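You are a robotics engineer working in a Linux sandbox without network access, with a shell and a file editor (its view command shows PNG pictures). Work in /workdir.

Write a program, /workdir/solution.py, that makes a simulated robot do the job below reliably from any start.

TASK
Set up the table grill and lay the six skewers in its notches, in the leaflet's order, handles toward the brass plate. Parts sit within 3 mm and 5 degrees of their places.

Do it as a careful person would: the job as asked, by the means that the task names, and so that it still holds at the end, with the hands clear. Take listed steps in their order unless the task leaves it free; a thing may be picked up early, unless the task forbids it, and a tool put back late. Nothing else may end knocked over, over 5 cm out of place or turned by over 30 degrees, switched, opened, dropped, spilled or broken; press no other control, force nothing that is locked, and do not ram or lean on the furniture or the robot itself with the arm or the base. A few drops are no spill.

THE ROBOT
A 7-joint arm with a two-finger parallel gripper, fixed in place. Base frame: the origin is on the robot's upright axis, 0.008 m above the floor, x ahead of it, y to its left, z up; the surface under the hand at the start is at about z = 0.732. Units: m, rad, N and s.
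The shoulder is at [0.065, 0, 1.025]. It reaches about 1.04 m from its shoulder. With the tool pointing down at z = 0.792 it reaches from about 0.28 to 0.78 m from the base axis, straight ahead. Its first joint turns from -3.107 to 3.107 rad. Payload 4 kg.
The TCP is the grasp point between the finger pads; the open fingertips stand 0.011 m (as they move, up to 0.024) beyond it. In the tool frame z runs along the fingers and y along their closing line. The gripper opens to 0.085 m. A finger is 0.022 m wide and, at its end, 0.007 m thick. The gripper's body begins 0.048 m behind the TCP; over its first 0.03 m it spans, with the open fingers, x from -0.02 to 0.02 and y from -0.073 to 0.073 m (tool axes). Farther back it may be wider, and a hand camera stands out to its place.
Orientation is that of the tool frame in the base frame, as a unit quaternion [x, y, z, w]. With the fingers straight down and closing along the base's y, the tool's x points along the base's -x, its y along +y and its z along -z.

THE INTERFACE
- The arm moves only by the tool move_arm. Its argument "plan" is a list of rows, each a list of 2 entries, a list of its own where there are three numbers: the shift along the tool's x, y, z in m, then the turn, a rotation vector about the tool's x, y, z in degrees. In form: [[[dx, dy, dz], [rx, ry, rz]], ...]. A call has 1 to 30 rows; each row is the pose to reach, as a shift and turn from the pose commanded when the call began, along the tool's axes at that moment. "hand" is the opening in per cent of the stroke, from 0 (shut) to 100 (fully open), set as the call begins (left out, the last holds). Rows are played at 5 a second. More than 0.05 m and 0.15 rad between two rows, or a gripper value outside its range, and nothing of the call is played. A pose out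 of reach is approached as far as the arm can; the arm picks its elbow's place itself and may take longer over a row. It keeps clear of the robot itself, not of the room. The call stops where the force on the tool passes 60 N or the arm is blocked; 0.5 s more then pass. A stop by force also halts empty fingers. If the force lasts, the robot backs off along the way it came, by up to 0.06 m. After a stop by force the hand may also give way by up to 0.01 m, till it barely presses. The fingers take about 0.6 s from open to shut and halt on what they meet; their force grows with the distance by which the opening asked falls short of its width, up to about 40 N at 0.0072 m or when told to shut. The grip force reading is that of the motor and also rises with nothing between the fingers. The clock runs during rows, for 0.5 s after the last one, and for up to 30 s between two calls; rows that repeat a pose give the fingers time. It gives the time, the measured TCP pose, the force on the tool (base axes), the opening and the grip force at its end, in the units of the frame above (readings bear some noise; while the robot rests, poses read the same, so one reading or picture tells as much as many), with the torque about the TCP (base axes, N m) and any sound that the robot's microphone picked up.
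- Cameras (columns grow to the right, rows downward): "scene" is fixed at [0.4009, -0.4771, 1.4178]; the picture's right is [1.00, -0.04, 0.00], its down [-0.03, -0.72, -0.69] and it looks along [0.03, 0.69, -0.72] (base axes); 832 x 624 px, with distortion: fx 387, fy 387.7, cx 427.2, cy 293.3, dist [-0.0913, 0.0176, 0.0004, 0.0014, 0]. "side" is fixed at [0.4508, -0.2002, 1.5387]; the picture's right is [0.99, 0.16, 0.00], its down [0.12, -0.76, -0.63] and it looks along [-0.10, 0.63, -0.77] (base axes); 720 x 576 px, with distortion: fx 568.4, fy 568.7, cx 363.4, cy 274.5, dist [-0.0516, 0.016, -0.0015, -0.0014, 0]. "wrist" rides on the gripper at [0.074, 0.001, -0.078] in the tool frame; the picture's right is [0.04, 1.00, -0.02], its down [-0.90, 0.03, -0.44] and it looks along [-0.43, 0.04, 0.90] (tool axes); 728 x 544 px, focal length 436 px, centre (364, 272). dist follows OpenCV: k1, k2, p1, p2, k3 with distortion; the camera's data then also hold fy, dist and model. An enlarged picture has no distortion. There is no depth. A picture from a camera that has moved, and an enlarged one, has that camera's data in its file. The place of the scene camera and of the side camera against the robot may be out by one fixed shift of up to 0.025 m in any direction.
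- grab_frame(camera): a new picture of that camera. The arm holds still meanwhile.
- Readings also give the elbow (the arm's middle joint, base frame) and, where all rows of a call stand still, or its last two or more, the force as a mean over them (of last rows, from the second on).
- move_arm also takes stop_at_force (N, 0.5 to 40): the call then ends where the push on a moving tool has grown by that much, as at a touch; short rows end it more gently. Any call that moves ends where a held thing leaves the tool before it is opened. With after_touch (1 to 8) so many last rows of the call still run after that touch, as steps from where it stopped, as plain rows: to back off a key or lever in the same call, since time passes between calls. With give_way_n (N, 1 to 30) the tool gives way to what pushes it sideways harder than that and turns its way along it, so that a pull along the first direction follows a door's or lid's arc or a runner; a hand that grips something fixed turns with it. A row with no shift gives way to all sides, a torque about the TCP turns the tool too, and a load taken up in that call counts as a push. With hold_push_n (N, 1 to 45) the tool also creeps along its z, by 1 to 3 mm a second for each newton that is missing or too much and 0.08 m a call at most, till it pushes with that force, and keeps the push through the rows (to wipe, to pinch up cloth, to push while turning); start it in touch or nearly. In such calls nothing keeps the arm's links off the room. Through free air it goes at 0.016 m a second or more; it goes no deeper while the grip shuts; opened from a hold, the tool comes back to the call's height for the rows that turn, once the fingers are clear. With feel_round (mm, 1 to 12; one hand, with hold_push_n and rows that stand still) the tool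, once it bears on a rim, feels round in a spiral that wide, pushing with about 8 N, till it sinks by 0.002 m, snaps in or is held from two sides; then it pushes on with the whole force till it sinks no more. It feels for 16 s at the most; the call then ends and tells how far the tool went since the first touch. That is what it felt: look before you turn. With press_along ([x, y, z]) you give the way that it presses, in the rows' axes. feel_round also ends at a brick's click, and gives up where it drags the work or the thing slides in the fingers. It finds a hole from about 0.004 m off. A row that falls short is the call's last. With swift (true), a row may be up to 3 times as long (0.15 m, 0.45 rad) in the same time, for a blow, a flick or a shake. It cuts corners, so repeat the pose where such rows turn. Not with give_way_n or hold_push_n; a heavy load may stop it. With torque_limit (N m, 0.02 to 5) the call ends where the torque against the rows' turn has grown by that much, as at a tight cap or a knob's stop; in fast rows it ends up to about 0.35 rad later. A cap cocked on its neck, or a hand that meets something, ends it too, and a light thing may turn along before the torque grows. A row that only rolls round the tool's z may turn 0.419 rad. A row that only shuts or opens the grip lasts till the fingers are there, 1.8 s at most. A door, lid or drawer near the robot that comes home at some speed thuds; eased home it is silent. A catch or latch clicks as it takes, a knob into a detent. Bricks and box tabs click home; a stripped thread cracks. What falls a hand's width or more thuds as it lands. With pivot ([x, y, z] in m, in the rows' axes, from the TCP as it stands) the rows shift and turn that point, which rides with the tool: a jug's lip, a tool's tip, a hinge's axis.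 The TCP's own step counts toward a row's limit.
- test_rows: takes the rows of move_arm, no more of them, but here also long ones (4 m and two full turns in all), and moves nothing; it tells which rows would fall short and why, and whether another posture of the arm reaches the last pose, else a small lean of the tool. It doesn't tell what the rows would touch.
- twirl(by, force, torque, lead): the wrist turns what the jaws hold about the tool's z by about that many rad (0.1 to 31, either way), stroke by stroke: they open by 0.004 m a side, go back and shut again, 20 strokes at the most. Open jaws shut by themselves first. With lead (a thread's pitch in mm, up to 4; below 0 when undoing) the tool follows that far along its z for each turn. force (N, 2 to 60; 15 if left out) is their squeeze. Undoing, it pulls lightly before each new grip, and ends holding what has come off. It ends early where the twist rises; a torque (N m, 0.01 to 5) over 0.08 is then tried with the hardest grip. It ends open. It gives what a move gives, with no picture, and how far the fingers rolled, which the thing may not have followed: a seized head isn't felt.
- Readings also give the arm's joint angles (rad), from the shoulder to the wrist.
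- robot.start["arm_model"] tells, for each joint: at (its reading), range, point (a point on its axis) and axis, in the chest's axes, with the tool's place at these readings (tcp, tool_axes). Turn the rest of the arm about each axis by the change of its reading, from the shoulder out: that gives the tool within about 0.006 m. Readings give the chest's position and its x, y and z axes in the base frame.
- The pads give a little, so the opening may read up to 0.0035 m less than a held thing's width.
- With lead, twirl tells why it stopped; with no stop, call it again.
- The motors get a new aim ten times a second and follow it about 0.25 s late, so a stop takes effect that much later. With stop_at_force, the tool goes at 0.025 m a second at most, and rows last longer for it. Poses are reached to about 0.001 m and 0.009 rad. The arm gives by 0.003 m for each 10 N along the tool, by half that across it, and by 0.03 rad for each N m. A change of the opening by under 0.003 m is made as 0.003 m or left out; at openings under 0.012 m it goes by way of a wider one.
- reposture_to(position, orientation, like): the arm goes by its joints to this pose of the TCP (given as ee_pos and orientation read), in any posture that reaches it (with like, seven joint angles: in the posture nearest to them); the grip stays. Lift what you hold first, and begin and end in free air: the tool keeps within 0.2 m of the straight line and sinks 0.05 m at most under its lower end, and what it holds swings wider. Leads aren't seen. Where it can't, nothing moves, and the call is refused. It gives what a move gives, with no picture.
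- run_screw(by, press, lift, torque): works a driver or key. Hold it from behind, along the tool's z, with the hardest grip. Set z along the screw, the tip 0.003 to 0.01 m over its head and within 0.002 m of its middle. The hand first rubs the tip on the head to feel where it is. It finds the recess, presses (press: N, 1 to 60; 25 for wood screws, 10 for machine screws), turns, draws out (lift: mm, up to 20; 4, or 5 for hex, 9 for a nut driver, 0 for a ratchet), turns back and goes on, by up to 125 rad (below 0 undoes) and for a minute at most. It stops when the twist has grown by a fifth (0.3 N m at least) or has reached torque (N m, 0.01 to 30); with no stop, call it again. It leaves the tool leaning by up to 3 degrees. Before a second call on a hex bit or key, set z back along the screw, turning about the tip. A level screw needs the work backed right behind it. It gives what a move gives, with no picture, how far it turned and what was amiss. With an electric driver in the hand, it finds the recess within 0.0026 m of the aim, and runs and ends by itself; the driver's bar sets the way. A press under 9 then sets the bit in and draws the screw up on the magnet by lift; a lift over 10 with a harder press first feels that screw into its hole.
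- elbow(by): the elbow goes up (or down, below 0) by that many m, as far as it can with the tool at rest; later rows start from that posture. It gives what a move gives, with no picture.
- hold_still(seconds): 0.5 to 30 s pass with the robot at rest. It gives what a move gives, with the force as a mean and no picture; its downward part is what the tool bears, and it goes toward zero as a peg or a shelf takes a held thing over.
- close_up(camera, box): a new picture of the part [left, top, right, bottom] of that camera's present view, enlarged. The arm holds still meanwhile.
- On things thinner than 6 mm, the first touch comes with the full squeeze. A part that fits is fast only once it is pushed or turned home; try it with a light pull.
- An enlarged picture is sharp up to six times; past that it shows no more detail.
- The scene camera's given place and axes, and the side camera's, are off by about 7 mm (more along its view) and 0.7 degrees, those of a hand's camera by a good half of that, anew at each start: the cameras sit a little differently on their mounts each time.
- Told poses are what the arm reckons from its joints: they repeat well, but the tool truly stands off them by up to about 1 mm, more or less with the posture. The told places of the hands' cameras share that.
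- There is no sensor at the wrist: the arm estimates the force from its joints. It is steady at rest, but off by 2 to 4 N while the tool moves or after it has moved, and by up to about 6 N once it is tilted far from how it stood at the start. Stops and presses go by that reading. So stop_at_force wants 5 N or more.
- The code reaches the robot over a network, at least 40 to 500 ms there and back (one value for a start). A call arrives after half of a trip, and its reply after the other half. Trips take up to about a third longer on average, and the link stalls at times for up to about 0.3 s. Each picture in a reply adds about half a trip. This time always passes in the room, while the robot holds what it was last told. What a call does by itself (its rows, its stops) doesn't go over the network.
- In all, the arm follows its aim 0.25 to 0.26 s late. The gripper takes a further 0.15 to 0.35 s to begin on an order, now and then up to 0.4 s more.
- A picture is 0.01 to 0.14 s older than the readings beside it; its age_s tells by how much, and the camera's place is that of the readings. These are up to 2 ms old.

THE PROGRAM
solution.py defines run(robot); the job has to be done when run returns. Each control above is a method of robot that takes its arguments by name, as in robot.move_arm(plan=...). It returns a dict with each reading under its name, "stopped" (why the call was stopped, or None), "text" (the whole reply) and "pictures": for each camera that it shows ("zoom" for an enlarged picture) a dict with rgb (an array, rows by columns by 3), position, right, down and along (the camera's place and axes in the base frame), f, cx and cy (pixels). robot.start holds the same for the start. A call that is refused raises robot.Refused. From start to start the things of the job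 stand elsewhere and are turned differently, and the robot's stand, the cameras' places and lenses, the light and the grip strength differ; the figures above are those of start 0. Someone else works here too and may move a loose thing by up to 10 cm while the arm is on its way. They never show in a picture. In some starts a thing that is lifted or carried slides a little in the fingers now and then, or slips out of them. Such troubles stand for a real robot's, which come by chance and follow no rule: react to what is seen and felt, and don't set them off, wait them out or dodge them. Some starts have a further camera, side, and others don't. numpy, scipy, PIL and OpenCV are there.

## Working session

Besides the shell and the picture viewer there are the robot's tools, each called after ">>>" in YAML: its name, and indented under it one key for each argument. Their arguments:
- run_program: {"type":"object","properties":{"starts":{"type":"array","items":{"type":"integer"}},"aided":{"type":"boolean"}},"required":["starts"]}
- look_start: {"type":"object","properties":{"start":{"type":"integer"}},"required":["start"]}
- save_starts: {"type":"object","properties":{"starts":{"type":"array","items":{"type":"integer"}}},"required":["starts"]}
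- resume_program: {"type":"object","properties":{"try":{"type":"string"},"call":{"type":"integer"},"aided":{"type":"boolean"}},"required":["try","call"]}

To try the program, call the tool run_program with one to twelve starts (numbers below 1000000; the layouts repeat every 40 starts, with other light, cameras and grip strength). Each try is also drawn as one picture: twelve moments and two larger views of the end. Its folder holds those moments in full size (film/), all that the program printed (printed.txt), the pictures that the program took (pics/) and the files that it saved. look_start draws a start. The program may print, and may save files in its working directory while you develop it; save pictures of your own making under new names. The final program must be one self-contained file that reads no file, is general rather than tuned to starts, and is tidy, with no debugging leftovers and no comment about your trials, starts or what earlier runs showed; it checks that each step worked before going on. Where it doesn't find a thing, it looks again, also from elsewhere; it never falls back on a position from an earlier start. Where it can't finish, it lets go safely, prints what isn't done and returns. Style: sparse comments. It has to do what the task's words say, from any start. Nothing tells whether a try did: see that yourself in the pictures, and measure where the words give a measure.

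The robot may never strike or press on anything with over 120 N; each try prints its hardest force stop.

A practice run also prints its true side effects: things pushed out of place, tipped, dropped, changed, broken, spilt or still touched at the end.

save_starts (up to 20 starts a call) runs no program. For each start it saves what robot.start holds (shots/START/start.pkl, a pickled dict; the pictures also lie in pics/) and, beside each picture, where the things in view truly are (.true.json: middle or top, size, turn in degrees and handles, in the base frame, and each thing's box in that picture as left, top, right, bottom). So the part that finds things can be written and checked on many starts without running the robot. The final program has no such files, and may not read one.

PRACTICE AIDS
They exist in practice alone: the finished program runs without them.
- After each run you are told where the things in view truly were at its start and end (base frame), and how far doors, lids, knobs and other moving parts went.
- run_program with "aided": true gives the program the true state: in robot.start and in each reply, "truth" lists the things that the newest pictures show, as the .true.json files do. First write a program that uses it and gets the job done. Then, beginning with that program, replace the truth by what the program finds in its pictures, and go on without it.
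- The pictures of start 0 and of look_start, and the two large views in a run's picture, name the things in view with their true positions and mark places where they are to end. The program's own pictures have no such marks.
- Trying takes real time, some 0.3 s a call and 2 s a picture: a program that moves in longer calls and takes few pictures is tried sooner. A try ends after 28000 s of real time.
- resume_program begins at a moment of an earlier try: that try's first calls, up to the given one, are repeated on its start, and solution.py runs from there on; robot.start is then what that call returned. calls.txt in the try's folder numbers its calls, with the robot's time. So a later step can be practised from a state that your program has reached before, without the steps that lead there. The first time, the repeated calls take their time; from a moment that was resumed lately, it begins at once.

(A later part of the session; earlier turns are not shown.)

```bash
cd /workdir && cat src/30_detect.py src/40_arm.py
```

```text
# ---------------------------------------------------------------- searching a picture for a shape

FLAT = (20, 20, 0, 0, 0, 10, 0)
FOOD_SPOTS = np.array([(x, y, 5) for x in range(-32, 33, 2) for y in (-4, 0, 4)])


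class Palette:
    """The tones of white and of the table top under this light."""

    def __init__(self, views, table):
        grid = np.stack(np.meshgrid(*[np.arange(-1, 1, 0.008)] * 2, [table]), -1).reshape(-1, 1, 3)
        grid = grid[np.abs(np.hypot(grid[:, 0, 0], grid[:, 0, 1]) - 0.62) < 0.2][::2]
        tones = np.vstack([sample(cv2.blur(v.tones, (5, 5)), v.project(grid))[v.shows(grid)] for v in views])
        tones = tones[tones[:, 0] < np.log(250)]
        bright = tones[tones[:, 0] > np.percentile(tones[:, 0], 75)]
        warmth = bright[:, 1:].sum(1)
        self.white = np.median(bright[warmth <= np.percentile(warmth, 30)], axis=0)
        warm = (tones - self.white)[:, 1:].sum(1) > 0.25
        self.wood = np.median(tones[warm] if warm.any() else tones, axis=0)

    def likeness(self, tone, tones):
        colour, wood = (tones - self.white)[..., 1:], (self.wood - self.white)[1:]
        if tone == "food":
            beyond = colour - np.clip(colour @ wood / (wood @ wood), 0, 1)[..., None] * wood
            return np.clip(np.linalg.norm(beyond, axis=-1) / 0.25 - 0.3, 0, 1)
        grey = np.clip(1.5 - 1.6 * np.linalg.norm(colour, axis=-1) / np.linalg.norm(wood), 0, 1)
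        return grey if tone == "grey" else grey * np.clip((self.wood[0] + 0.35 - tones[..., 0]) / 0.35, 0, 1)

    def food(self, view, points):
        """Which food shows at these points, by the vote of their hues."""
        colour = (sample(cv2.blur(view.tones, (3, 3)), view.project(points)) - self.white)[view.shows(points), 1:]
        hue = np.arctan2(colour[:, 1], colour[:, 0])[np.linalg.norm(colour, axis=1) > 0.25] / DEG
        votes = {"mince": np.sum((hue > -25) & (hue < 38)), "chicken": np.sum((hue > 48) & (hue < 95)),
                 "pepper": np.sum(hue > 105)}
        kind = max(votes, key=votes.get)
        return kind if votes[kind] > 0.3 * max(len(colour), 10) else None


def edge_maps(tones, shown):
    """Edge directions, as the cosine and sine of the doubled angle."""
    dx, dy = (cv2.Sobel(tones, -1, i, 1 - i, scale=1 / 8) for i in (1, 0))
    power = (dx * dx + dy * dy).sum(2) + 0.05 ** 2
    return [(dx * dx - dy * dy).sum(2) / power * shown, 2 * (dx * dy).sum(2) / power * shown]


def plane_maps(view, palette, tone, grid):
    """Edge directions and a tone on a grid of points, at half the grid's resolution."""
    pixels = view.project(grid)
    tones = cv2.GaussianBlur(sample(view.tones, pixels), (0, 0), 0.8)
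    shown = cv2.erode(sample(view.clear, pixels), np.ones((3, 3)))
    maps = [m - 0.7 * cv2.blur(m, (21, 21)) for m in edge_maps(tones, shown)]
    maps.append((palette.likeness(tone, tones) - 0.3) * shown)
    return [cv2.GaussianBlur(m.astype(np.float32), (0, 0), 1.2)[::2, ::2] for m in maps]


def templates(shape, scale, yaw, cell, size):
    """The counterparts of plane_maps for each level of a shape, wrapped round the origin."""
    spin = frame(turn=UP * yaw)[:2, :2]

    def stamp(points, values):
        image = np.zeros(size, np.float32)
        at = np.round(points @ spin.T * scale / cell).astype(int)
        np.add.at(image, (at[:, 1] % size[0], at[:, 0] % size[1]), values)
        return image

    doubled = 2 * (np.arctan2(shape.tangents[:, 1], shape.tangents[:, 0]) + yaw) + np.pi
    on_level = [np.abs(shape.points[:, 2] - level * MM) < 0.1 * MM for level in shape.levels]
    weights = shape.weights / shape.weights[np.any(on_level, axis=0)].sum()
    outline = (shape.points + np.cross(shape.tangents, UP) * shape.radius[:, None])[:, :2]
    images = [stamp(outline[on], (weights * wave(doubled))[on]) for on in on_level for wave in (np.cos, np.sin)]
    pitch = 0.7 * cell / scale / MM
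    spots = np.stack(np.meshgrid(np.arange(-160, 160, pitch), np.arange(-90, 90, pitch)), -1).reshape(-1, 2)
    sign = np.zeros(len(spots))
    for low, high, half, value in shape.patches[::-1]:
        sign[(spots[:, 0] > low) & (spots[:, 0] < high) & (np.abs(spots[:, 1]) < half)] = value
    values = 0.4 * ((sign > 0) / (sign > 0).sum() - (sign < 0) / (sign < 0).sum())
    return images + [stamp(spots[sign != 0] * MM, values[sign != 0])]


def search(view, palette, shape, plane, scales, count, radius=0.6, cell=2.5 * MM, yaws=None):
    """The likeliest poses of a shape that lies on a plane, within a radius of the plane's origin."""
    coarse = np.stack(np.meshgrid(*[np.linspace(-radius, radius, 41)] * 2, [0]), -1)[:, :, 0]
    shown = coarse[view.shows(apply(plane, coarse))]
    if len(shown) < 20:
        return []
    low, high = shown.min(0) - radius / 20, shown.max(0) + radius / 20
    xs, ys = (np.arange(low[i], high[i], cell / 2) for i in (0, 1))
    layers = [plane_maps(view, palette, shape.tone,
                         apply(plane, np.stack(np.meshgrid(xs, ys, [level * MM * np.mean(scales)]), -1)[:, :, 0]))
              for level in shape.levels]
    maps = [m for layer in layers for m in layer[:2]] + [layers[0][2]]
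    rows, cols = maps[0].shape
    size = [fft.next_fast_len(n + int(0.16 * max(scales) / cell), True) for n in (rows, cols)]
    spectra = fft.rfft2(np.array(maps), size)
    options = list(itertools.product(scales, np.arange(0, shape.turns, 3) * DEG if yaws is None else yaws))
    best, choice = np.full((rows, cols), -1.0), np.zeros((rows, cols), int)
    for i, (scale, yaw) in enumerate(options):
        pattern = fft.rfft2(np.array(templates(shape, scale, yaw, cell, size)))
        score = fft.irfft2((spectra * pattern.conj()).sum(0), size)[:rows, :cols]
        choice[score > best] = i
        best = np.maximum(best, score)
    peaks = np.argwhere(best == ndimage.maximum_filter(best, 9))
    found = []
    for row, col in sorted(peaks, key=lambda at: -best[at[0], at[1]])[:count]:
        scale, yaw = options[choice[row, col]]
        found.append(Thing(shape, plane @ frame((xs[2 * col], ys[2 * row], 0), UP * yaw), scale, best[row, col]))
    return found


def hunt(views, palette, guesses, leeway, pivot=(0, 0, 0)):
    """Search widely round some guesses of a thing's pose, in ever smaller random steps."""
    thing, shape, random = guesses[0], guesses[0].shape, np.random.default_rng(0)
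    poses = np.array([guess.pose for guess in guesses])
    spine = np.linspace(*shape.patches[0][:2], 9)[:, None] * MM * thing.scale
    maps = [np.dstack([*edge_maps(cv2.GaussianBlur(view.tones, (0, 0), 0.8), view.clear),
                       palette.likeness(shape.tone, view.tones) * view.clear]).astype(np.float32) for view in views]
    for share, blur in ((1, 5), (0.5, 3.5), (0.25, 2.5), (0.12, 1.8), (0.06, 1.2)):
        steps = random.normal(size=(2500, 7)) * leeway * LEEWAY_UNITS * share
        poses = np.vstack([poses, random.choice(poses, len(steps)) @ frame(steps[:, :3], steps[:, 3:6], pivot)])
        score = np.zeros(len(poses))
        for view, image in zip(views, maps):
            image = cv2.GaussianBlur(image, (0, 0), blur)
            _, pixels, along = outline(view, thing, poses)
            found, x, y = sample(image, pixels), along[..., 0], along[..., 1]
            agree = np.tanh(0.7 * blur * (found[..., 0] * (y * y - x * x) - found[..., 1] * 2 * x * y))
            tone = sample(image, view.project(poses[:, None, :3, 3] + spine * poses[:, None, :3, 0]))[..., 2]
            score += np.average(agree, 1, shape.weights) + 0.3 * tone.mean(1)
        poses = poses[np.argsort(-score)[:40]]
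    return best_seen(fit(views, thing.at(pose), np.array(leeway) / 3, pivot=pivot) for pose in poses[:24:4])


def best_seen(things):
    return max(things, key=lambda thing: thing.support * min(thing.seen, 0.6) ** 0.5, default=None)

# ---------------------------------------------------------------- the arm

DOWN = np.diag([1.0, -1.0, -1.0, 1.0])


def split(pose):
    """A tool's orientation as a yaw, and a lean about a level axis that turns with the yaw."""
    upright = pose @ DOWN
    _, _, z, w = Rotation.from_matrix(upright[:3, :3]).as_quat()
    yaw = 2 * np.arctan2(z, w)
    return yaw, turn_of(frame(turn=-UP * yaw) @ upright)


class Arm:
    def __init__(self, robot):
        self.robot, self.correction, self.held_width = robot, None, None
        start, model = robot.start, robot.start["arm_model"]
        joints = np.array(model["point"])
        self.shoulder = np.array(start["chest position"]) + [*joints[0, :2], joints[1, 2]]
        self.upper_arm, self.forearm = np.linalg.norm(joints[3] - joints[1]), np.linalg.norm(joints[5] - joints[3])
        self.hand_length, self.most_bend = np.linalg.norm(model["tcp"] - joints[5]), model["range"][5][1] - 3 * DEG
        self.note(start)
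        self.aim = self.pose
        self.mount = inverse(self.pose) @ camera_pose(start["pictures"]["wrist"])

    def note(self, reply):
        self.pose = frame(reply["ee_pos"], Rotation.from_quat(reply["orientation"]).as_rotvec())
        self.opening, self.squeeze = reply["width"], reply["gripper_force"]
        self.joints = reply["joint angles"]

    def look(self):
        picture = self.robot.grab_frame(camera="wrist")["pictures"]["wrist"]
        return View(picture, self.pose, self.opening, self.correction)

    def polar(self, point):
        x, y = (point - self.shoulder)[:2]
        return np.hypot(x, y), np.arctan2(y, x)

    def wrist(self, pose):
        return pose[:3, 3] - self.hand_length * pose[:3, 2]

    def spare_reach(self, pose):
        """About how much farther out the arm could hold this pose, for its length and its wrist's bend."""
        line = self.wrist(pose) - self.shoulder
        span = np.linalg.norm(line)
        cosine = (span ** 2 + self.forearm ** 2 - self.upper_arm ** 2) / (2 * span * self.forearm)
        slope = np.arcsin(line[2] / span) - np.arccos(np.clip(cosine, -1, 1))
        bend = np.arccos(np.clip((np.cos(slope) * unit(line * [1, 1, 0]) + np.sin(slope) * UP) @ pose[:3, 2], -1, 1))
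        return min(self.upper_arm + self.forearm - 4 * MM - span, 0.1 * (self.most_bend - bend))

    def twist(self, pose):
        """About what the last joint reads at this pose: nought with the camera on the far side."""
        return wrap(split(pose)[0] - self.polar(self.wrist(pose))[1])

    def facing(self, point, twist, lean):
        """A tool orientation for working at a point, with the fingers leaning away from the robot."""
        azimuth = self.polar(point)[1]
        return frame(turn=heading(azimuth - np.pi / 2) * lean) @ frame(turn=UP * (azimuth + twist)) @ DOWN

    def with_camera_at(self, eye, orientation, spare=0.012):
        return self.within_reach(frame(eye - (orientation @ self.mount)[:3, 3]) @ orientation, spare)

    def within_reach(self, pose, spare=0.0):
        """The pose, drawn in toward the robot as far as need be."""
        inward = -heading(self.polar(self.wrist(pose))[1])
        for _ in range(30):
            lack = spare - self.spare_reach(pose)
            if lack < 0.05 * MM:
                break
            pose = frame(inward * 0.7 * lack) @ pose
        return pose

    def play(self, poses, **options):
        """Run through these poses; tells why the arm stopped short, if it did."""
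        for first in range(0, len(poses), 30):
            chunk = poses[first:first + 30]
            plan = [[step[:3, 3].tolist(), (turn_of(step) / DEG).tolist()] for step in inverse(self.aim) @ chunk]
            try:
                reply = self.robot.move_arm(plan=plan, **options)
            except self.robot.Refused as refusal:
                raise Trouble(f"a move was refused ({refusal})") from refusal
            self.note(reply)
            shift, turn = apart(self.pose, chunk[-1])
            fell_short = "out of reach" in reply["text"] or shift > 8 * MM or turn > 3 * DEG
            stopped = reply["stopped"] or ("out of reach" if fell_short else None)
            self.aim = self.pose if stopped else chunk[-1]
            self.check_hold()
            if stopped:
                return stopped
        return None

    def check_hold(self):
        for _ in range(2):
            if not self.held_width or (self.opening > self.held_width / 3 and self.squeeze > 0.6):
                return
            self.note(self.robot.hold_still(seconds=0.5))
        self.held_width = None
        raise Slipped("it slipped out of the fingers")

    @staticmethod
    def line(start, end, stride=0.035, swing=0.12):
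        shift, turn = apart(start, end)
        count = max(1, int(np.ceil(max(shift / stride, turn / swing))))
        step = inverse(start) @ end
        return [start @ frame(step[:3, 3] * i / count, turn_of(step) * i / count) for i in range(1, count + 1)]

    def move(self, target, stride=0.035, **options):
        return self.play(self.line(self.aim, target, stride), **options)

    def route(self, target, height, radius):
        """Go up to a height, draw in to a radius, swing round the base, and come down on the target."""
        def state(pose, twist):
            distance, azimuth = self.polar(pose[:3, 3])
            yaw, lean = split(pose)
            return np.array([distance, azimuth, pose[2, 3], twist + wrap(yaw - azimuth - twist), *lean])

        def pose_at(s):
            place = [*(self.shoulder + s[0] * heading(s[1]))[:2], s[2]]
            return self.within_reach(frame(place, UP * (s[1] + s[3])) @ frame(turn=s[4:]) @ DOWN)

        start = state(self.aim, self.joints[6] + wrap(self.twist(self.aim) - self.joints[6]))
        end = state(target, self.twist(target))
        if abs(end[3] - start[3]) > 340 * DEG and abs(self.twist(target)) > 172 * DEG:
            end[3] = start[3] + wrap(end[3] - start[3])
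        corners = [start, start.copy(), start.copy(), end.copy(), end.copy(), end]
        for corner in corners[1:5]:
            corner[2] = max(corner[2], height)
        if abs(end[3] - start[3]) > 30 * DEG or abs(end[1] - start[1]) > 10 * DEG:
            for corner in corners[2:4]:
                corner[0] = min(corner[0], radius + 0.7 * (corner[2] - height))
        poses = [self.aim]
        for a, b in zip(corners, corners[1:]):
            count = int(np.ceil(np.linalg.norm((b - a) / [0.035, 0.06, 0.035, 0.115, 0.1, 0.1, 0.1]) - 1e-6))
            for i in range(1, count + 1):
                poses += self.line(poses[-1], pose_at(a + (b - a) * i / count), 0.048, 0.145)
        return poses[1:] + self.line(poses[-1], target)

    def settle(self, target, points, tolerance):
        """Correct the aim until these points, fixed to the tool, stand where the target puts them."""
        for _ in range(3):
            if np.linalg.norm((apply(self.pose, points) - apply(target, points))[:, :2], axis=1).max() < tolerance:
                break
            error = inverse(self.pose) @ target
            self.move(self.aim @ frame(0.7 * error[:3, 3], 0.7 * turn_of(error)))

    def grip(self, opening):
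        self.play([self.aim], hand=float(np.clip(100 * opening / STROKE, 0, 100)))

    def release(self, opening):
        self.held_width = None
        for _ in range(3):
            self.grip(opening)
            if self.opening > opening - 2.5 * MM:
                return
        raise Trouble("the fingers did not open")

    def unfold(self):
        """Take an elbow-up posture that leaves the last joint half a turn each way."""
        here = np.clip(self.polar(self.pose[:3, 3])[1], -80 * DEG, 80 * DEG)
        for share, (radius, rise) in itertools.product((1, 0.7, 0.4), ((0.48, 0.15), (0.55, 0.2))):
            azimuth = share * here
            place = self.shoulder + radius * heading(azimuth) + rise * UP
            target = frame(place) @ self.facing(place, 0, 20 * DEG)
            try:
                reply = self.robot.reposture_to(position=place.tolist(), like=[azimuth, 0.2, 0, 1.3, 0, 1.2, 0],
                                                orientation=Rotation.from_matrix(target[:3, :3]).as_quat().tolist())
            except self.robot.Refused:
                continue
            self.note(reply)
            self.aim = self.pose if reply["stopped"] else target
            return
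        raise Trouble("the arm found no way into its working posture")
```

```bash
cd /workdir && cat src/50_scene.py src/60_grasp.py
```

```text
# ---------------------------------------------------------------- what stands where

USUAL_TABLE = 0.735
CLEAR = 0.135
SIZES = (0.89, 0.93, 0.97, 1.01, 1.05)
SURE = {"grill": 0.55, "basket": 0.75, "rail": 0.72, "skewer": 0.55}
RESTING_HEIGHTS = {BASKET: (0,), RAIL: (0,), FALLEN_RAIL: (7,), SKEWER: (PLATE_FLOOR + FOOD_R, FOOD_R)}


def fit_plane(points):
    """The leaning plane that holds most of the points; x is level, z points up and out."""
    trios = points[np.random.default_rng(0).integers(len(points), size=(3, 3000))]
    normals = unit(np.cross(trios[1] - trios[0], trios[2] - trios[0]))
    near = np.abs(normals @ points.T - (normals * trios[0]).sum(1)[:, None]) < 2 * MM
    points = points[near[np.argmax(near.sum(1) * (np.abs(np.abs(normals[:, 2]) - 0.5) < 0.4))]]
    normal = np.linalg.svd(points - points.mean(0))[2][2]
    normal *= np.sign(normal[2])
    level, plane = unit(np.cross(UP, normal)), frame(points.mean(0))
    plane[:3, :3] = np.c_[level, np.cross(normal, level), normal]
    return plane


def coincide(a, b):
    return a.shape.name == b.shape.name and min(a.distance(b.place), b.distance(a.place)) < 3 * MM


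def distinct(things):
    """Of things that would lie in one another, keep the best seen."""
    kept = []
    for thing in sorted(things, key=lambda t: -t.support * t.seen):
        if not any(coincide(thing, other) for other in kept):
            kept.append(thing)
    return kept


def freedom(shape, shift, turn):
    """Leeway in every way that shows in a shape's outline."""
    return shift, shift, shift, turn if shape is BASKET else 0, turn, turn, 0


class Scene:
    """The grill's frame has the brass plate on its -y side. A loose part without support is only a guess."""

    def __init__(self, arm):
        self.arm, self.table, self.loose, self.placed = arm, USUAL_TABLE, [], {}
        self.grill = self.leaflet = self.palette = self.scale = None

    def obstacles(self, but=None):
        parts = [thing for thing in self.loose if thing.support and thing is not but]
        return [self.grill, self.leaflet, *self.placed.values(), *parts]

    def go(self, target, above=0.03, load=np.zeros((0, 3))):
        """Travel over the things on the table and round the leaflet, with a load of points in tool axes."""
        arm, points = self.arm, np.vstack([hand_points(STROKE), load])
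        widest = arm.polar(self.grill.place)[0] + (0.02 if self.leaflet else -0.08) if self.grill else 0.5
        for _ in range(3):
            for radius in np.linspace(max(widest, 0.36), max(widest - 0.16, 0.36), 5):
                route = arm.route(target, self.table + CLEAR + above, radius)
                room = [self.leaflet.distance(apply(pose, points)).min() if self.leaflet else 1 for pose in route]
                if min(room) >= min(0.035, room[0], room[-1]):
                    break
            stopped = arm.play(route)
            if not stopped or apart(arm.pose, target)[0] < 5 * MM and apart(arm.pose, target)[1] < 3 * DEG:
                return
            if "out of reach" not in stopped and "left the tool" not in stopped:
                break
            widest -= 0.05
        raise Trouble("the arm was stopped on its way")

    def look(self, tool):
        self.go(tool)
        if self.arm.opening < 0.9 * STROKE:
            self.arm.grip(STROKE)
        return self.arm.look()

    def look_from(self, eye, orientation):
        return self.look(self.arm.with_camera_at(eye, orientation))

    def look_twice(self, point, yaw, height):
        """Two views down on a point, from either side of a line with this yaw."""
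        arm = self.arm
        askew = yaw - arm.polar(point)[1]
        orientation = frame(turn=UP * wrap(4 * askew) / 4) @ arm.facing(point, 0, 22 * DEG)
        middle = arm.with_camera_at(point + height * UP, orientation, 0.012)
        tools = [frame(side * 0.06 * heading(yaw + np.pi / 2)) @ middle for side in (1, -1)]
        inward = max(((arm.within_reach(tool, 0.012) - tool)[:3, 3] for tool in tools), key=np.linalg.norm)
        return [self.look(frame(inward) @ tool) for tool in sorted(tools, key=lambda t: apart(t, arm.pose)[0])]

    def overview(self, azimuth, radius):
        eye = np.array([*(self.arm.shoulder + radius * heading(azimuth))[:2], self.table + 0.52])
        return self.look_from(eye, self.arm.facing(eye, 0, 26 * DEG))

    def find_grill(self):
        here, views, found = self.arm.polar(self.arm.pose[:3, 3])[1], [], []
        for azimuth in sorted(np.arange(-40, 111, 30) * DEG, key=lambda a: abs(a - here) + 0.6 * abs(a - 0.6)):
            view = self.overview(azimuth, 0.5)
            views.append(view)
            self.palette = Palette(views, self.table)
            guesses = search(view, self.palette, GRILL, frame([*view.pose[:2, 3], self.table]), SIZES, 3)
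            found += [fit([view], guess, (20, 20, 0, 0, 0, 10, 3)) for guess in guesses]
            self.grill = best_seen(thing for thing in found if thing.seen > 0.4)
            dbg('grill', [(round(g.support, 2), round(f.support, 2), round(f.seen, 2)) for g, f in zip(guesses, found[-3:])])
            if self.grill and self.grill.support > 0.78 and self.grill.seen > 0.6:
                break
        if not self.grill or self.grill.support < SURE["grill"]:
            raise Trouble("the grill was not found")

    def measure(self):
        """Look at the grill from all round, to calibrate the camera and to read the leaflet."""
        arm, centre = self.arm, self.grill.place
        radius, azimuth = arm.polar(centre)
        out, left = heading(azimuth), heading(azimuth + np.pi / 2)
        if self.grill.pose[:3, 1] @ out < 0:
            self.grill.pose = self.grill.pose @ HALF_TURN
        front = -self.grill.pose[:3, 1]
        askew = wrap(yaw_of(self.grill.pose) + np.pi / 2 - azimuth)
        side = -1 if askew > 0 else 1
        wide = [self.overview(azimuth + turn * DEG, radius - 0.04) for turn in (30, 0, -30)]
        stations = [(-90, 0, -0.1 * side * left + 0.33 * UP), (0, 12, 0.05 * out + 0.30 * UP),
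                    (90, 0, 0.1 * side * left + 0.33 * UP), (130, 15, -0.1 * out + 0.16 * side * left + 0.36 * UP),
                    (165, 12, -0.04 * out - 0.08 * left + 0.37 * UP), (165, 22, -0.14 * out + 0.04 * left + 0.31 * UP),
                    (min(165, 180 - abs(askew) / DEG), 5, 0.22 * front + 0.28 * UP)]
        near = [self.look_from(centre + offset, arm.facing(centre + offset, side * twist * DEG, lean * DEG))
                for twist, lean, offset in stations]
        arm.correction, points = calibrate(wide + near)
        self.palette = Palette(wide, self.table)
        guesses = [guess for rise in (-0.012, 0, 0.012, 0.024)
                   for guess in search(near[1], self.palette, GRILL, raised(self.grill.pose, rise), SIZES, 1, 0.22,
                                       yaws=np.arange(-4, 5, 2) * DEG)]
        fits = [fit(wide + near[:3], guess, (20, 20, 20, 0, 0, 10, 5), 6 * MM) for guess in guesses]
        self.grill = fit(near, max(fits, key=lambda t: t.support), (5, 5, 5, 0, 0, 2, 2), 2 * MM)
        self.table, self.scale = self.grill.place[2], self.grill.scale
        dbg('calib', len(points), (arm.correction * 1e3).round(1), [round(f.support, 2) for f in fits], chk(self.grill))
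        if self.grill.support < SURE["grill"]:
            raise Trouble("the grill could not be measured")
        if not self.brass_in_front(near[-1]):
            self.grill.pose = self.grill.pose @ HALF_TURN
        self.loose = distinct(t for view in wide for shape in (BASKET, RAIL, SKEWER) for t in self.spot(view, shape))
        dbg('loose', *[chk(t) for t in self.loose], sep='\n      ')
        return self.read_leaflet(near[3:], points)

    def brass_in_front(self, view):
        spots = self.grill.point([(x, -57, z) for x in range(-30, 31, 3) for z in range(30, 66, 3)])
        colour = sample(cv2.blur(view.tones, (3, 3)), view.project(spots)) - self.palette.white
        dbg('brass', np.mean(colour[:, 2] > 0.3), view.shows(spots).mean(), np.percentile(colour[:, 2], [10, 50, 75, 90]).round(2))
        return np.mean(colour[:, 2] > 0.3) > 0.15

    def read_leaflet(self, views, points):
        gap = self.grill.distance(points)
        points = points[(points[:, 2] > self.table + 0.015) & (gap > 0.02) & (gap < 0.45)]
        if len(points) < 12:
            raise Trouble("the leaflet was not found")
        plane = fit_plane(points)
        guesses = [guess for view in views for guess in search(view, self.palette, LEAFLET, plane,
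                                                               np.arange(0.34, 0.48, 0.008), 1, 0.35, 1.2 * MM, [0])]
        self.leaflet = max((fit(views, guess, (9, 9, 1, 0, 0, 2, 3), 2 * MM) for guess in guesses),
                           key=lambda t: t.support * t.seen)
        readings = [tuple(self.palette.food(view, self.leaflet.point(FOOD_SPOTS[:, [1, 0, 2]] * [1, 1, 0] + [x, 0, 0]))
                          for x in NOTCHES) for view in views]
        dbg('leaflet', [round(g.support, 2) for g in guesses], self.leaflet.support, self.leaflet.scale, [''.join(str(k)[0] for k in r) for r in readings])
        readings = [reading for reading in readings if all(reading)]
        if not readings or self.leaflet.support < 0.6:
            raise Trouble("the leaflet could not be read")
        return max(readings, key=readings.count)

    def level(self, point, millimetres, yaw=0.0):
        return frame([*point[:2], self.table + millimetres * MM * self.scale], UP * yaw)

    def kind_of(self, views, thing):
        if thing.shape is not SKEWER:
            return thing.kind
        kinds = {self.palette.food(view, thing.point(FOOD_SPOTS)) for view in views} - {None}
        return kinds.pop() if len(kinds) == 1 else None

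    def is_there(self, views, thing, slack=0.0):
        return (thing.support > SURE[thing.shape.name] - slack and thing.seen > 0.7
                and thing.kind and thing.kind == self.kind_of(views, thing))

    def candidates(self, view, shape, height, radius):
        guesses = search(view, self.palette, shape, self.level(view.pose[:3, 3], height), [self.scale],
                         10 if shape is SKEWER else 5, radius)
        for guess in guesses:
            guess.kind = self.kind_of([view], guess)
        return guesses

    def spot(self, view, shape, radius=0.6):
        """The parts of this shape that a view shows lying on the table or on a plate."""
        fits = [fit([view], guess, FLAT) for guess in self.candidates(view, shape, RESTING_HEIGHTS[shape][0], radius)
                if guess.kind and (guess.support > 0.4 or shape is not SKEWER)]
        return distinct(t for t in fits if self.is_there([view], t) and self.grill.distance(t.place) > 0)

    def refine(self, views, guess):
        """Fit a part in space; one that rests level on the table or a plate is then fitted as such."""
        thing = fit(views, guess, freedom(guess.shape, 5, 3))
        for height in RESTING_HEIGHTS[thing.shape]:
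            resting = self.level(thing.place, height, yaw_of(thing.pose))
            shift, turn = apart(resting, thing.pose)
            if shift < 2.5 * MM and turn < 2.5 * DEG:
                return fit(views, thing.at(resting), FLAT, 2 * MM)
        if thing.shape is SKEWER:
            thing.pose = thing.pose @ frame(turn=(-np.arctan2(*thing.pose[2, 1:3]), 0, 0))
        return thing

    def seek(self, views, kind):
        """The loose parts of this kind in two views, however they lie."""
        found, eye = [], views[0].pose[:3, 3]
        for shape in {"basket": [BASKET], "rail": [RAIL, FALLEN_RAIL]}.get(kind, [SKEWER]):
            lowest = RESTING_HEIGHTS[shape][-1]
            for height in (lowest, lowest + 40, lowest + 80):
                for guess in [g for g in self.candidates(views[0], shape, height, 0.35) if g.kind == kind][:3]:
                    thing = self.refine(views, guess)
                    if thing.support < SURE[shape.name] + 0.15:
                        rises = np.outer(np.linspace(-0.03, 0.03, 7), unit(eye - guess.place))
                        wide = hunt(views, self.palette, [guess.at(frame(rise) @ guess.pose @ turn) for rise in rises
                                                          for turn in (frame(), HALF_TURN)],
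                                    np.multiply(freedom(shape, 5, 5), (2, 1, 1, 3, 4, 1, 0)))
                        thing = best_seen([thing, self.refine(views, wide)])
                    if self.is_there(views, thing) and not any(coincide(thing, t) for t in self.placed.values()):
                        found.append(thing)
        dbg('seek', *[chk(t) for t in found], sep='\n      ')
        return distinct(found)

    def note(self, found):
        self.loose = found + [t for t in self.loose if not any(coincide(t, other) for other in found)]

    def examine(self, guess):
        """Look closely where a loose part should be; gives the parts of its kind that are there."""
        self.loose.remove(guess)
        views = self.look_twice(guess.point((-25 if guess.shape is SKEWER else 0, 0, 0)), yaw_of(guess.pose),
                                0.27 if guess.support else 0.38)
        if guess.shape is not BASKET:
            self.note(self.spot(views[0], SKEWER if guess.shape is SKEWER else RAIL, 0.3))
        thing = self.refine(views, guess)
        dbg('examine', chk(thing))
        found = [thing] if self.is_there(views, thing, -0.05) else self.seek(views, guess.kind)
        self.note(found)
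        return found

    def find(self, kind, near):
        """The loose part of this kind that lies nearest to a point; the whole table is searched if need be."""
        def nearness(thing):
            return np.linalg.norm(thing.place - near)

        for guess in sorted((thing for thing in self.loose if thing.kind == kind), key=nearness):
            found = self.examine(guess) if guess in self.loose else []
            if found:
                return min(found, key=nearness)
        out = heading(self.arm.polar(self.grill.place)[1])
        for ahead, left in ((0, 0), (-0.18, 0), (-0.15, 0.3), (0.05, 0.3), (0.05, -0.3), (-0.15, -0.3),
                            (-0.1, -0.52), (-0.1, 0.52)):
            point = self.grill.place + ahead * out + left * np.cross(UP, out)
            views = self.look_twice(point, self.arm.polar(point)[1], 0.38)
            found = self.seek(views, kind) or self.seek(views[::-1], kind)
            if found:
                self.note(found)
                return min(found, key=nearness)
        raise Missing(f"no {kind} was found")

    def look_at_grill(self):
        """Two views down on the grill, which is followed if it has been moved."""
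        for height in (0.28, 0.4, 0.28):
            views = self.look_twice(self.grill.point((0, -25, RIM)), yaw_of(self.grill.pose) + np.pi / 2, height)
            grill = fit(views, self.grill, (3, 3, 0, 0, 0, 1, 0))
            dbg('grill', chk(grill))
            if grill.support > 0.65:
                self.grill = grill
                return views
            guesses = search(views[0], self.palette, self.grill.shape, self.grill.pose, [self.scale], 3, 0.3,
                             yaws=np.arange(-60, 61, 3) * DEG)
            grill = best_seen([grill] + [fit(views, guess, FLAT) for guess in guesses])
            if grill.support > SURE["grill"]:
                self.grill = grill
        if grill.support < SURE["grill"]:
            raise Trouble("the grill is not to be seen")
        return views


# ---------------------------------------------------------------- choosing a grasp

# The fingers close along a part's y and reach down to a floor. In its own mm and degrees, best choices first.
Grip = namedtuple("Grip", "width middle floors spots openings leans rolls tilts")
LEANS = range(-24, 25, 6)
GRIPS = {BASKET: Grip(14, 36, (30,), (0,), (36,), LEANS, (0,), [(0, 0, 0)]),
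         RAIL: Grip(14, 10, (4, 12), (0, 40, -40), (34, 22), LEANS, (0, 8, -8, 16, -16),
                    [(angle, 0, 0) for angle in (0, 1.5, -1.5, 3, -3, 4, -4, 5, -5, 6, -6)]),
         FALLEN_RAIL: Grip(26, 2, (-3, 0), (0, 40, -40), (46, 34), LEANS, (0,),
                           [(angle, 0, 0) for angle in (0, 5, -5)]),
         SKEWER: Grip(2 * HANDLE_R, 0, (-12, -6, -3), (-102, -94, -110), (26, 19), range(-12, 40, 3),
                      (0, 7, -7, 14, -14), [(0, angle, 0) for angle in (0, 3, -3, 6, 9, 12, 15, 18, 21)])}
CORNER_GRIP = Grip(29, 13, (-1,), (0,), (37,), (0,), (50, -50), [(angle, 0, 0) for angle in (4, -4, 8, -8, 12, -12)])

# A hold is the tool's pose in the part's frame; a skewer that is held aslant sags into another as it is lifted.
Grasp = namedtuple("Grasp", "cost hold sagged pivot opening grip")
IMPOSSIBLE = 100


@functools.lru_cache(None)
def hand_points(opening):
    """Points on the fingers, the gripper's body and the camera, in tool axes."""
    points = [a + (b - a) * share for hull in finger_hulls(opening)
              for a, b in itertools.combinations(hull, 2) for share in (0, 0.5, 1)]
    points += [radius * heading(a * DEG) + z * UP for a in range(0, 360, 45)
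               for radius, z in ((0.042, -0.09), (0.05, -0.16), (0.055, -0.24), (0.06, -0.32))]
    points += itertools.product((-0.075, 0.1), (-0.045, 0, 0.045), (-0.07, -0.13))
    return np.unique(np.round(points, 4), axis=0)


def grasps(thing, grip):
    size = MM * thing.scale
    tip = fingertip(grip.width * size)
    for yaw, floor, spot, lean, roll in itertools.product((0, 180), grip.floors, grip.spots, grip.leans, grip.rolls):
        pivot = np.array([spot, 0, grip.middle]) * size
        hold = frame(pivot, (0, lean * DEG, 0)) @ frame(turn=UP * yaw * DEG) @ DOWN
        rolled = frame(turn=(roll * DEG, 0, 0), pivot=pivot)
        corners = apply(rolled @ hold, [(x, y, tip) for x in (-0.011, 0.011) for y in (-0.009, 0.009)])
        hold = drawn_back(hold, (corners[:, 2].min() - floor * size) / (rolled @ hold)[2, 2])
        cost = (lean / 30) ** 2 + (abs(roll) - abs(grip.rolls[0])) / 4 + abs(spot - grip.spots[0]) / 8
        cost += 3 * grip.floors.index(floor) ** 2
        sagged = rolled @ hold if grip is CORNER_GRIP else hold
        if thing.shape is SKEWER:
            sag = max(0, lean * DEG - np.arcsin((-3 - floor) / 22))
            sagged = frame(turn=(0, -sag, 0), pivot=pivot + (0.005, 0, 0)) @ hold
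            cost += 1.5 * (yaw > 0) + sag / (5 * DEG) + max(0, -lean - 3)
        for opening in grip.openings:
            yield Grasp(cost + (opening != grip.openings[0]), rolled @ hold, sagged, pivot, opening * MM, grip)


def strain(arm, tool):
    """What a tool pose costs for want of reach and of play in the wrist, and for its slant."""
    spare = min(arm.spare_reach(tool), np.linalg.norm(arm.wrist(tool) - arm.shoulder) - 0.255)
    if spare < 0:
        return IMPOSSIBLE
    return (np.interp(spare, (0, 0.004, 0.02), (5, 1.5, 0)) + 8 * (1 + tool[2, 2])
            + np.interp(abs(arm.twist(tool)) / DEG, (0, 160, 172, 180), (0, 0.3, 3, 8)))


def crowding(tool, opening, obstacles):
    """What a tool pose costs for want of room."""
    points = apply(tool, hand_points(opening))
    room = min(thing.distance(points).min() for thing in obstacles)
    return np.interp(room, (-0.006, -0.002, 0, 0.002, 0.006), (IMPOSSIBLE, 30, 10, 4, 0))


def choose_seat(arm, grasp, shape, goal, entry, obstacles):
    """Which way round and how tilted to set a part down, and at what cost."""
    best = IMPOSSIBLE, None
    for tilt, turn in itertools.product(grasp.grip.tilts, range(0, 360, shape.turns)):
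        seat = frame(turn=UP * turn * DEG) @ frame(turn=np.multiply(tilt, DEG), pivot=grasp.pivot)
        tool = goal @ seat @ grasp.sagged
        cost = np.linalg.norm(tilt) * (3 if grasp.grip is GRIPS[RAIL] else 0.4)
        if cost < best[0]:
            cost += strain(arm, raised(tool, entry + 4 * MM))
        if cost < best[0]:
            cost += crowding(tool, grasp.opening, obstacles)
        if cost < best[0]:
            best = cost, seat
    return best


def choose_grasp(scene, thing, grip, goal, entry):
    """The best grasp for taking a part and setting it down at a goal."""
    arm, obstacles = scene.arm, scene.obstacles(but=thing)
    ground = min(scene.table + PLATE_RIM * MM * scene.scale, np.vstack(thing.boxes())[:, 2].min() + 2 * MM)
    ground = max(ground, scene.table)
    options = [(grasp.cost + strain(arm, drawn_back(thing.pose @ grasp.hold, 0.01)), grasp)
               for grasp in grasps(thing, grip)]
    least, best = IMPOSSIBLE, None
    for cost, grasp in sorted(options, key=lambda option: option[0]):
        tool = thing.pose @ grasp.hold
        if cost >= least or apply(tool, hand_points(grasp.opening))[:, 2].min() < ground - 0.5 * MM:
            continue
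        cost += crowding(tool, grasp.opening, obstacles) + IMPOSSIBLE * (arm.spare_reach(tool) < 0)
        if cost < least:
            cost += choose_seat(arm, grasp, thing.shape, goal, entry, obstacles)[0]
        if cost < least:
            least, best = cost, grasp
    if not best:
        raise Trouble("there is no way to take it")
    dbg('grasp cost %.1f yaw %d' % (least, round(split(best.hold)[0] / DEG)), (np.arcsin(best.hold[:2, 2]) / DEG).round(), (best.hold[:3, 3] * 1e3).round(), round(best.opening * 1e3))
    return best
```

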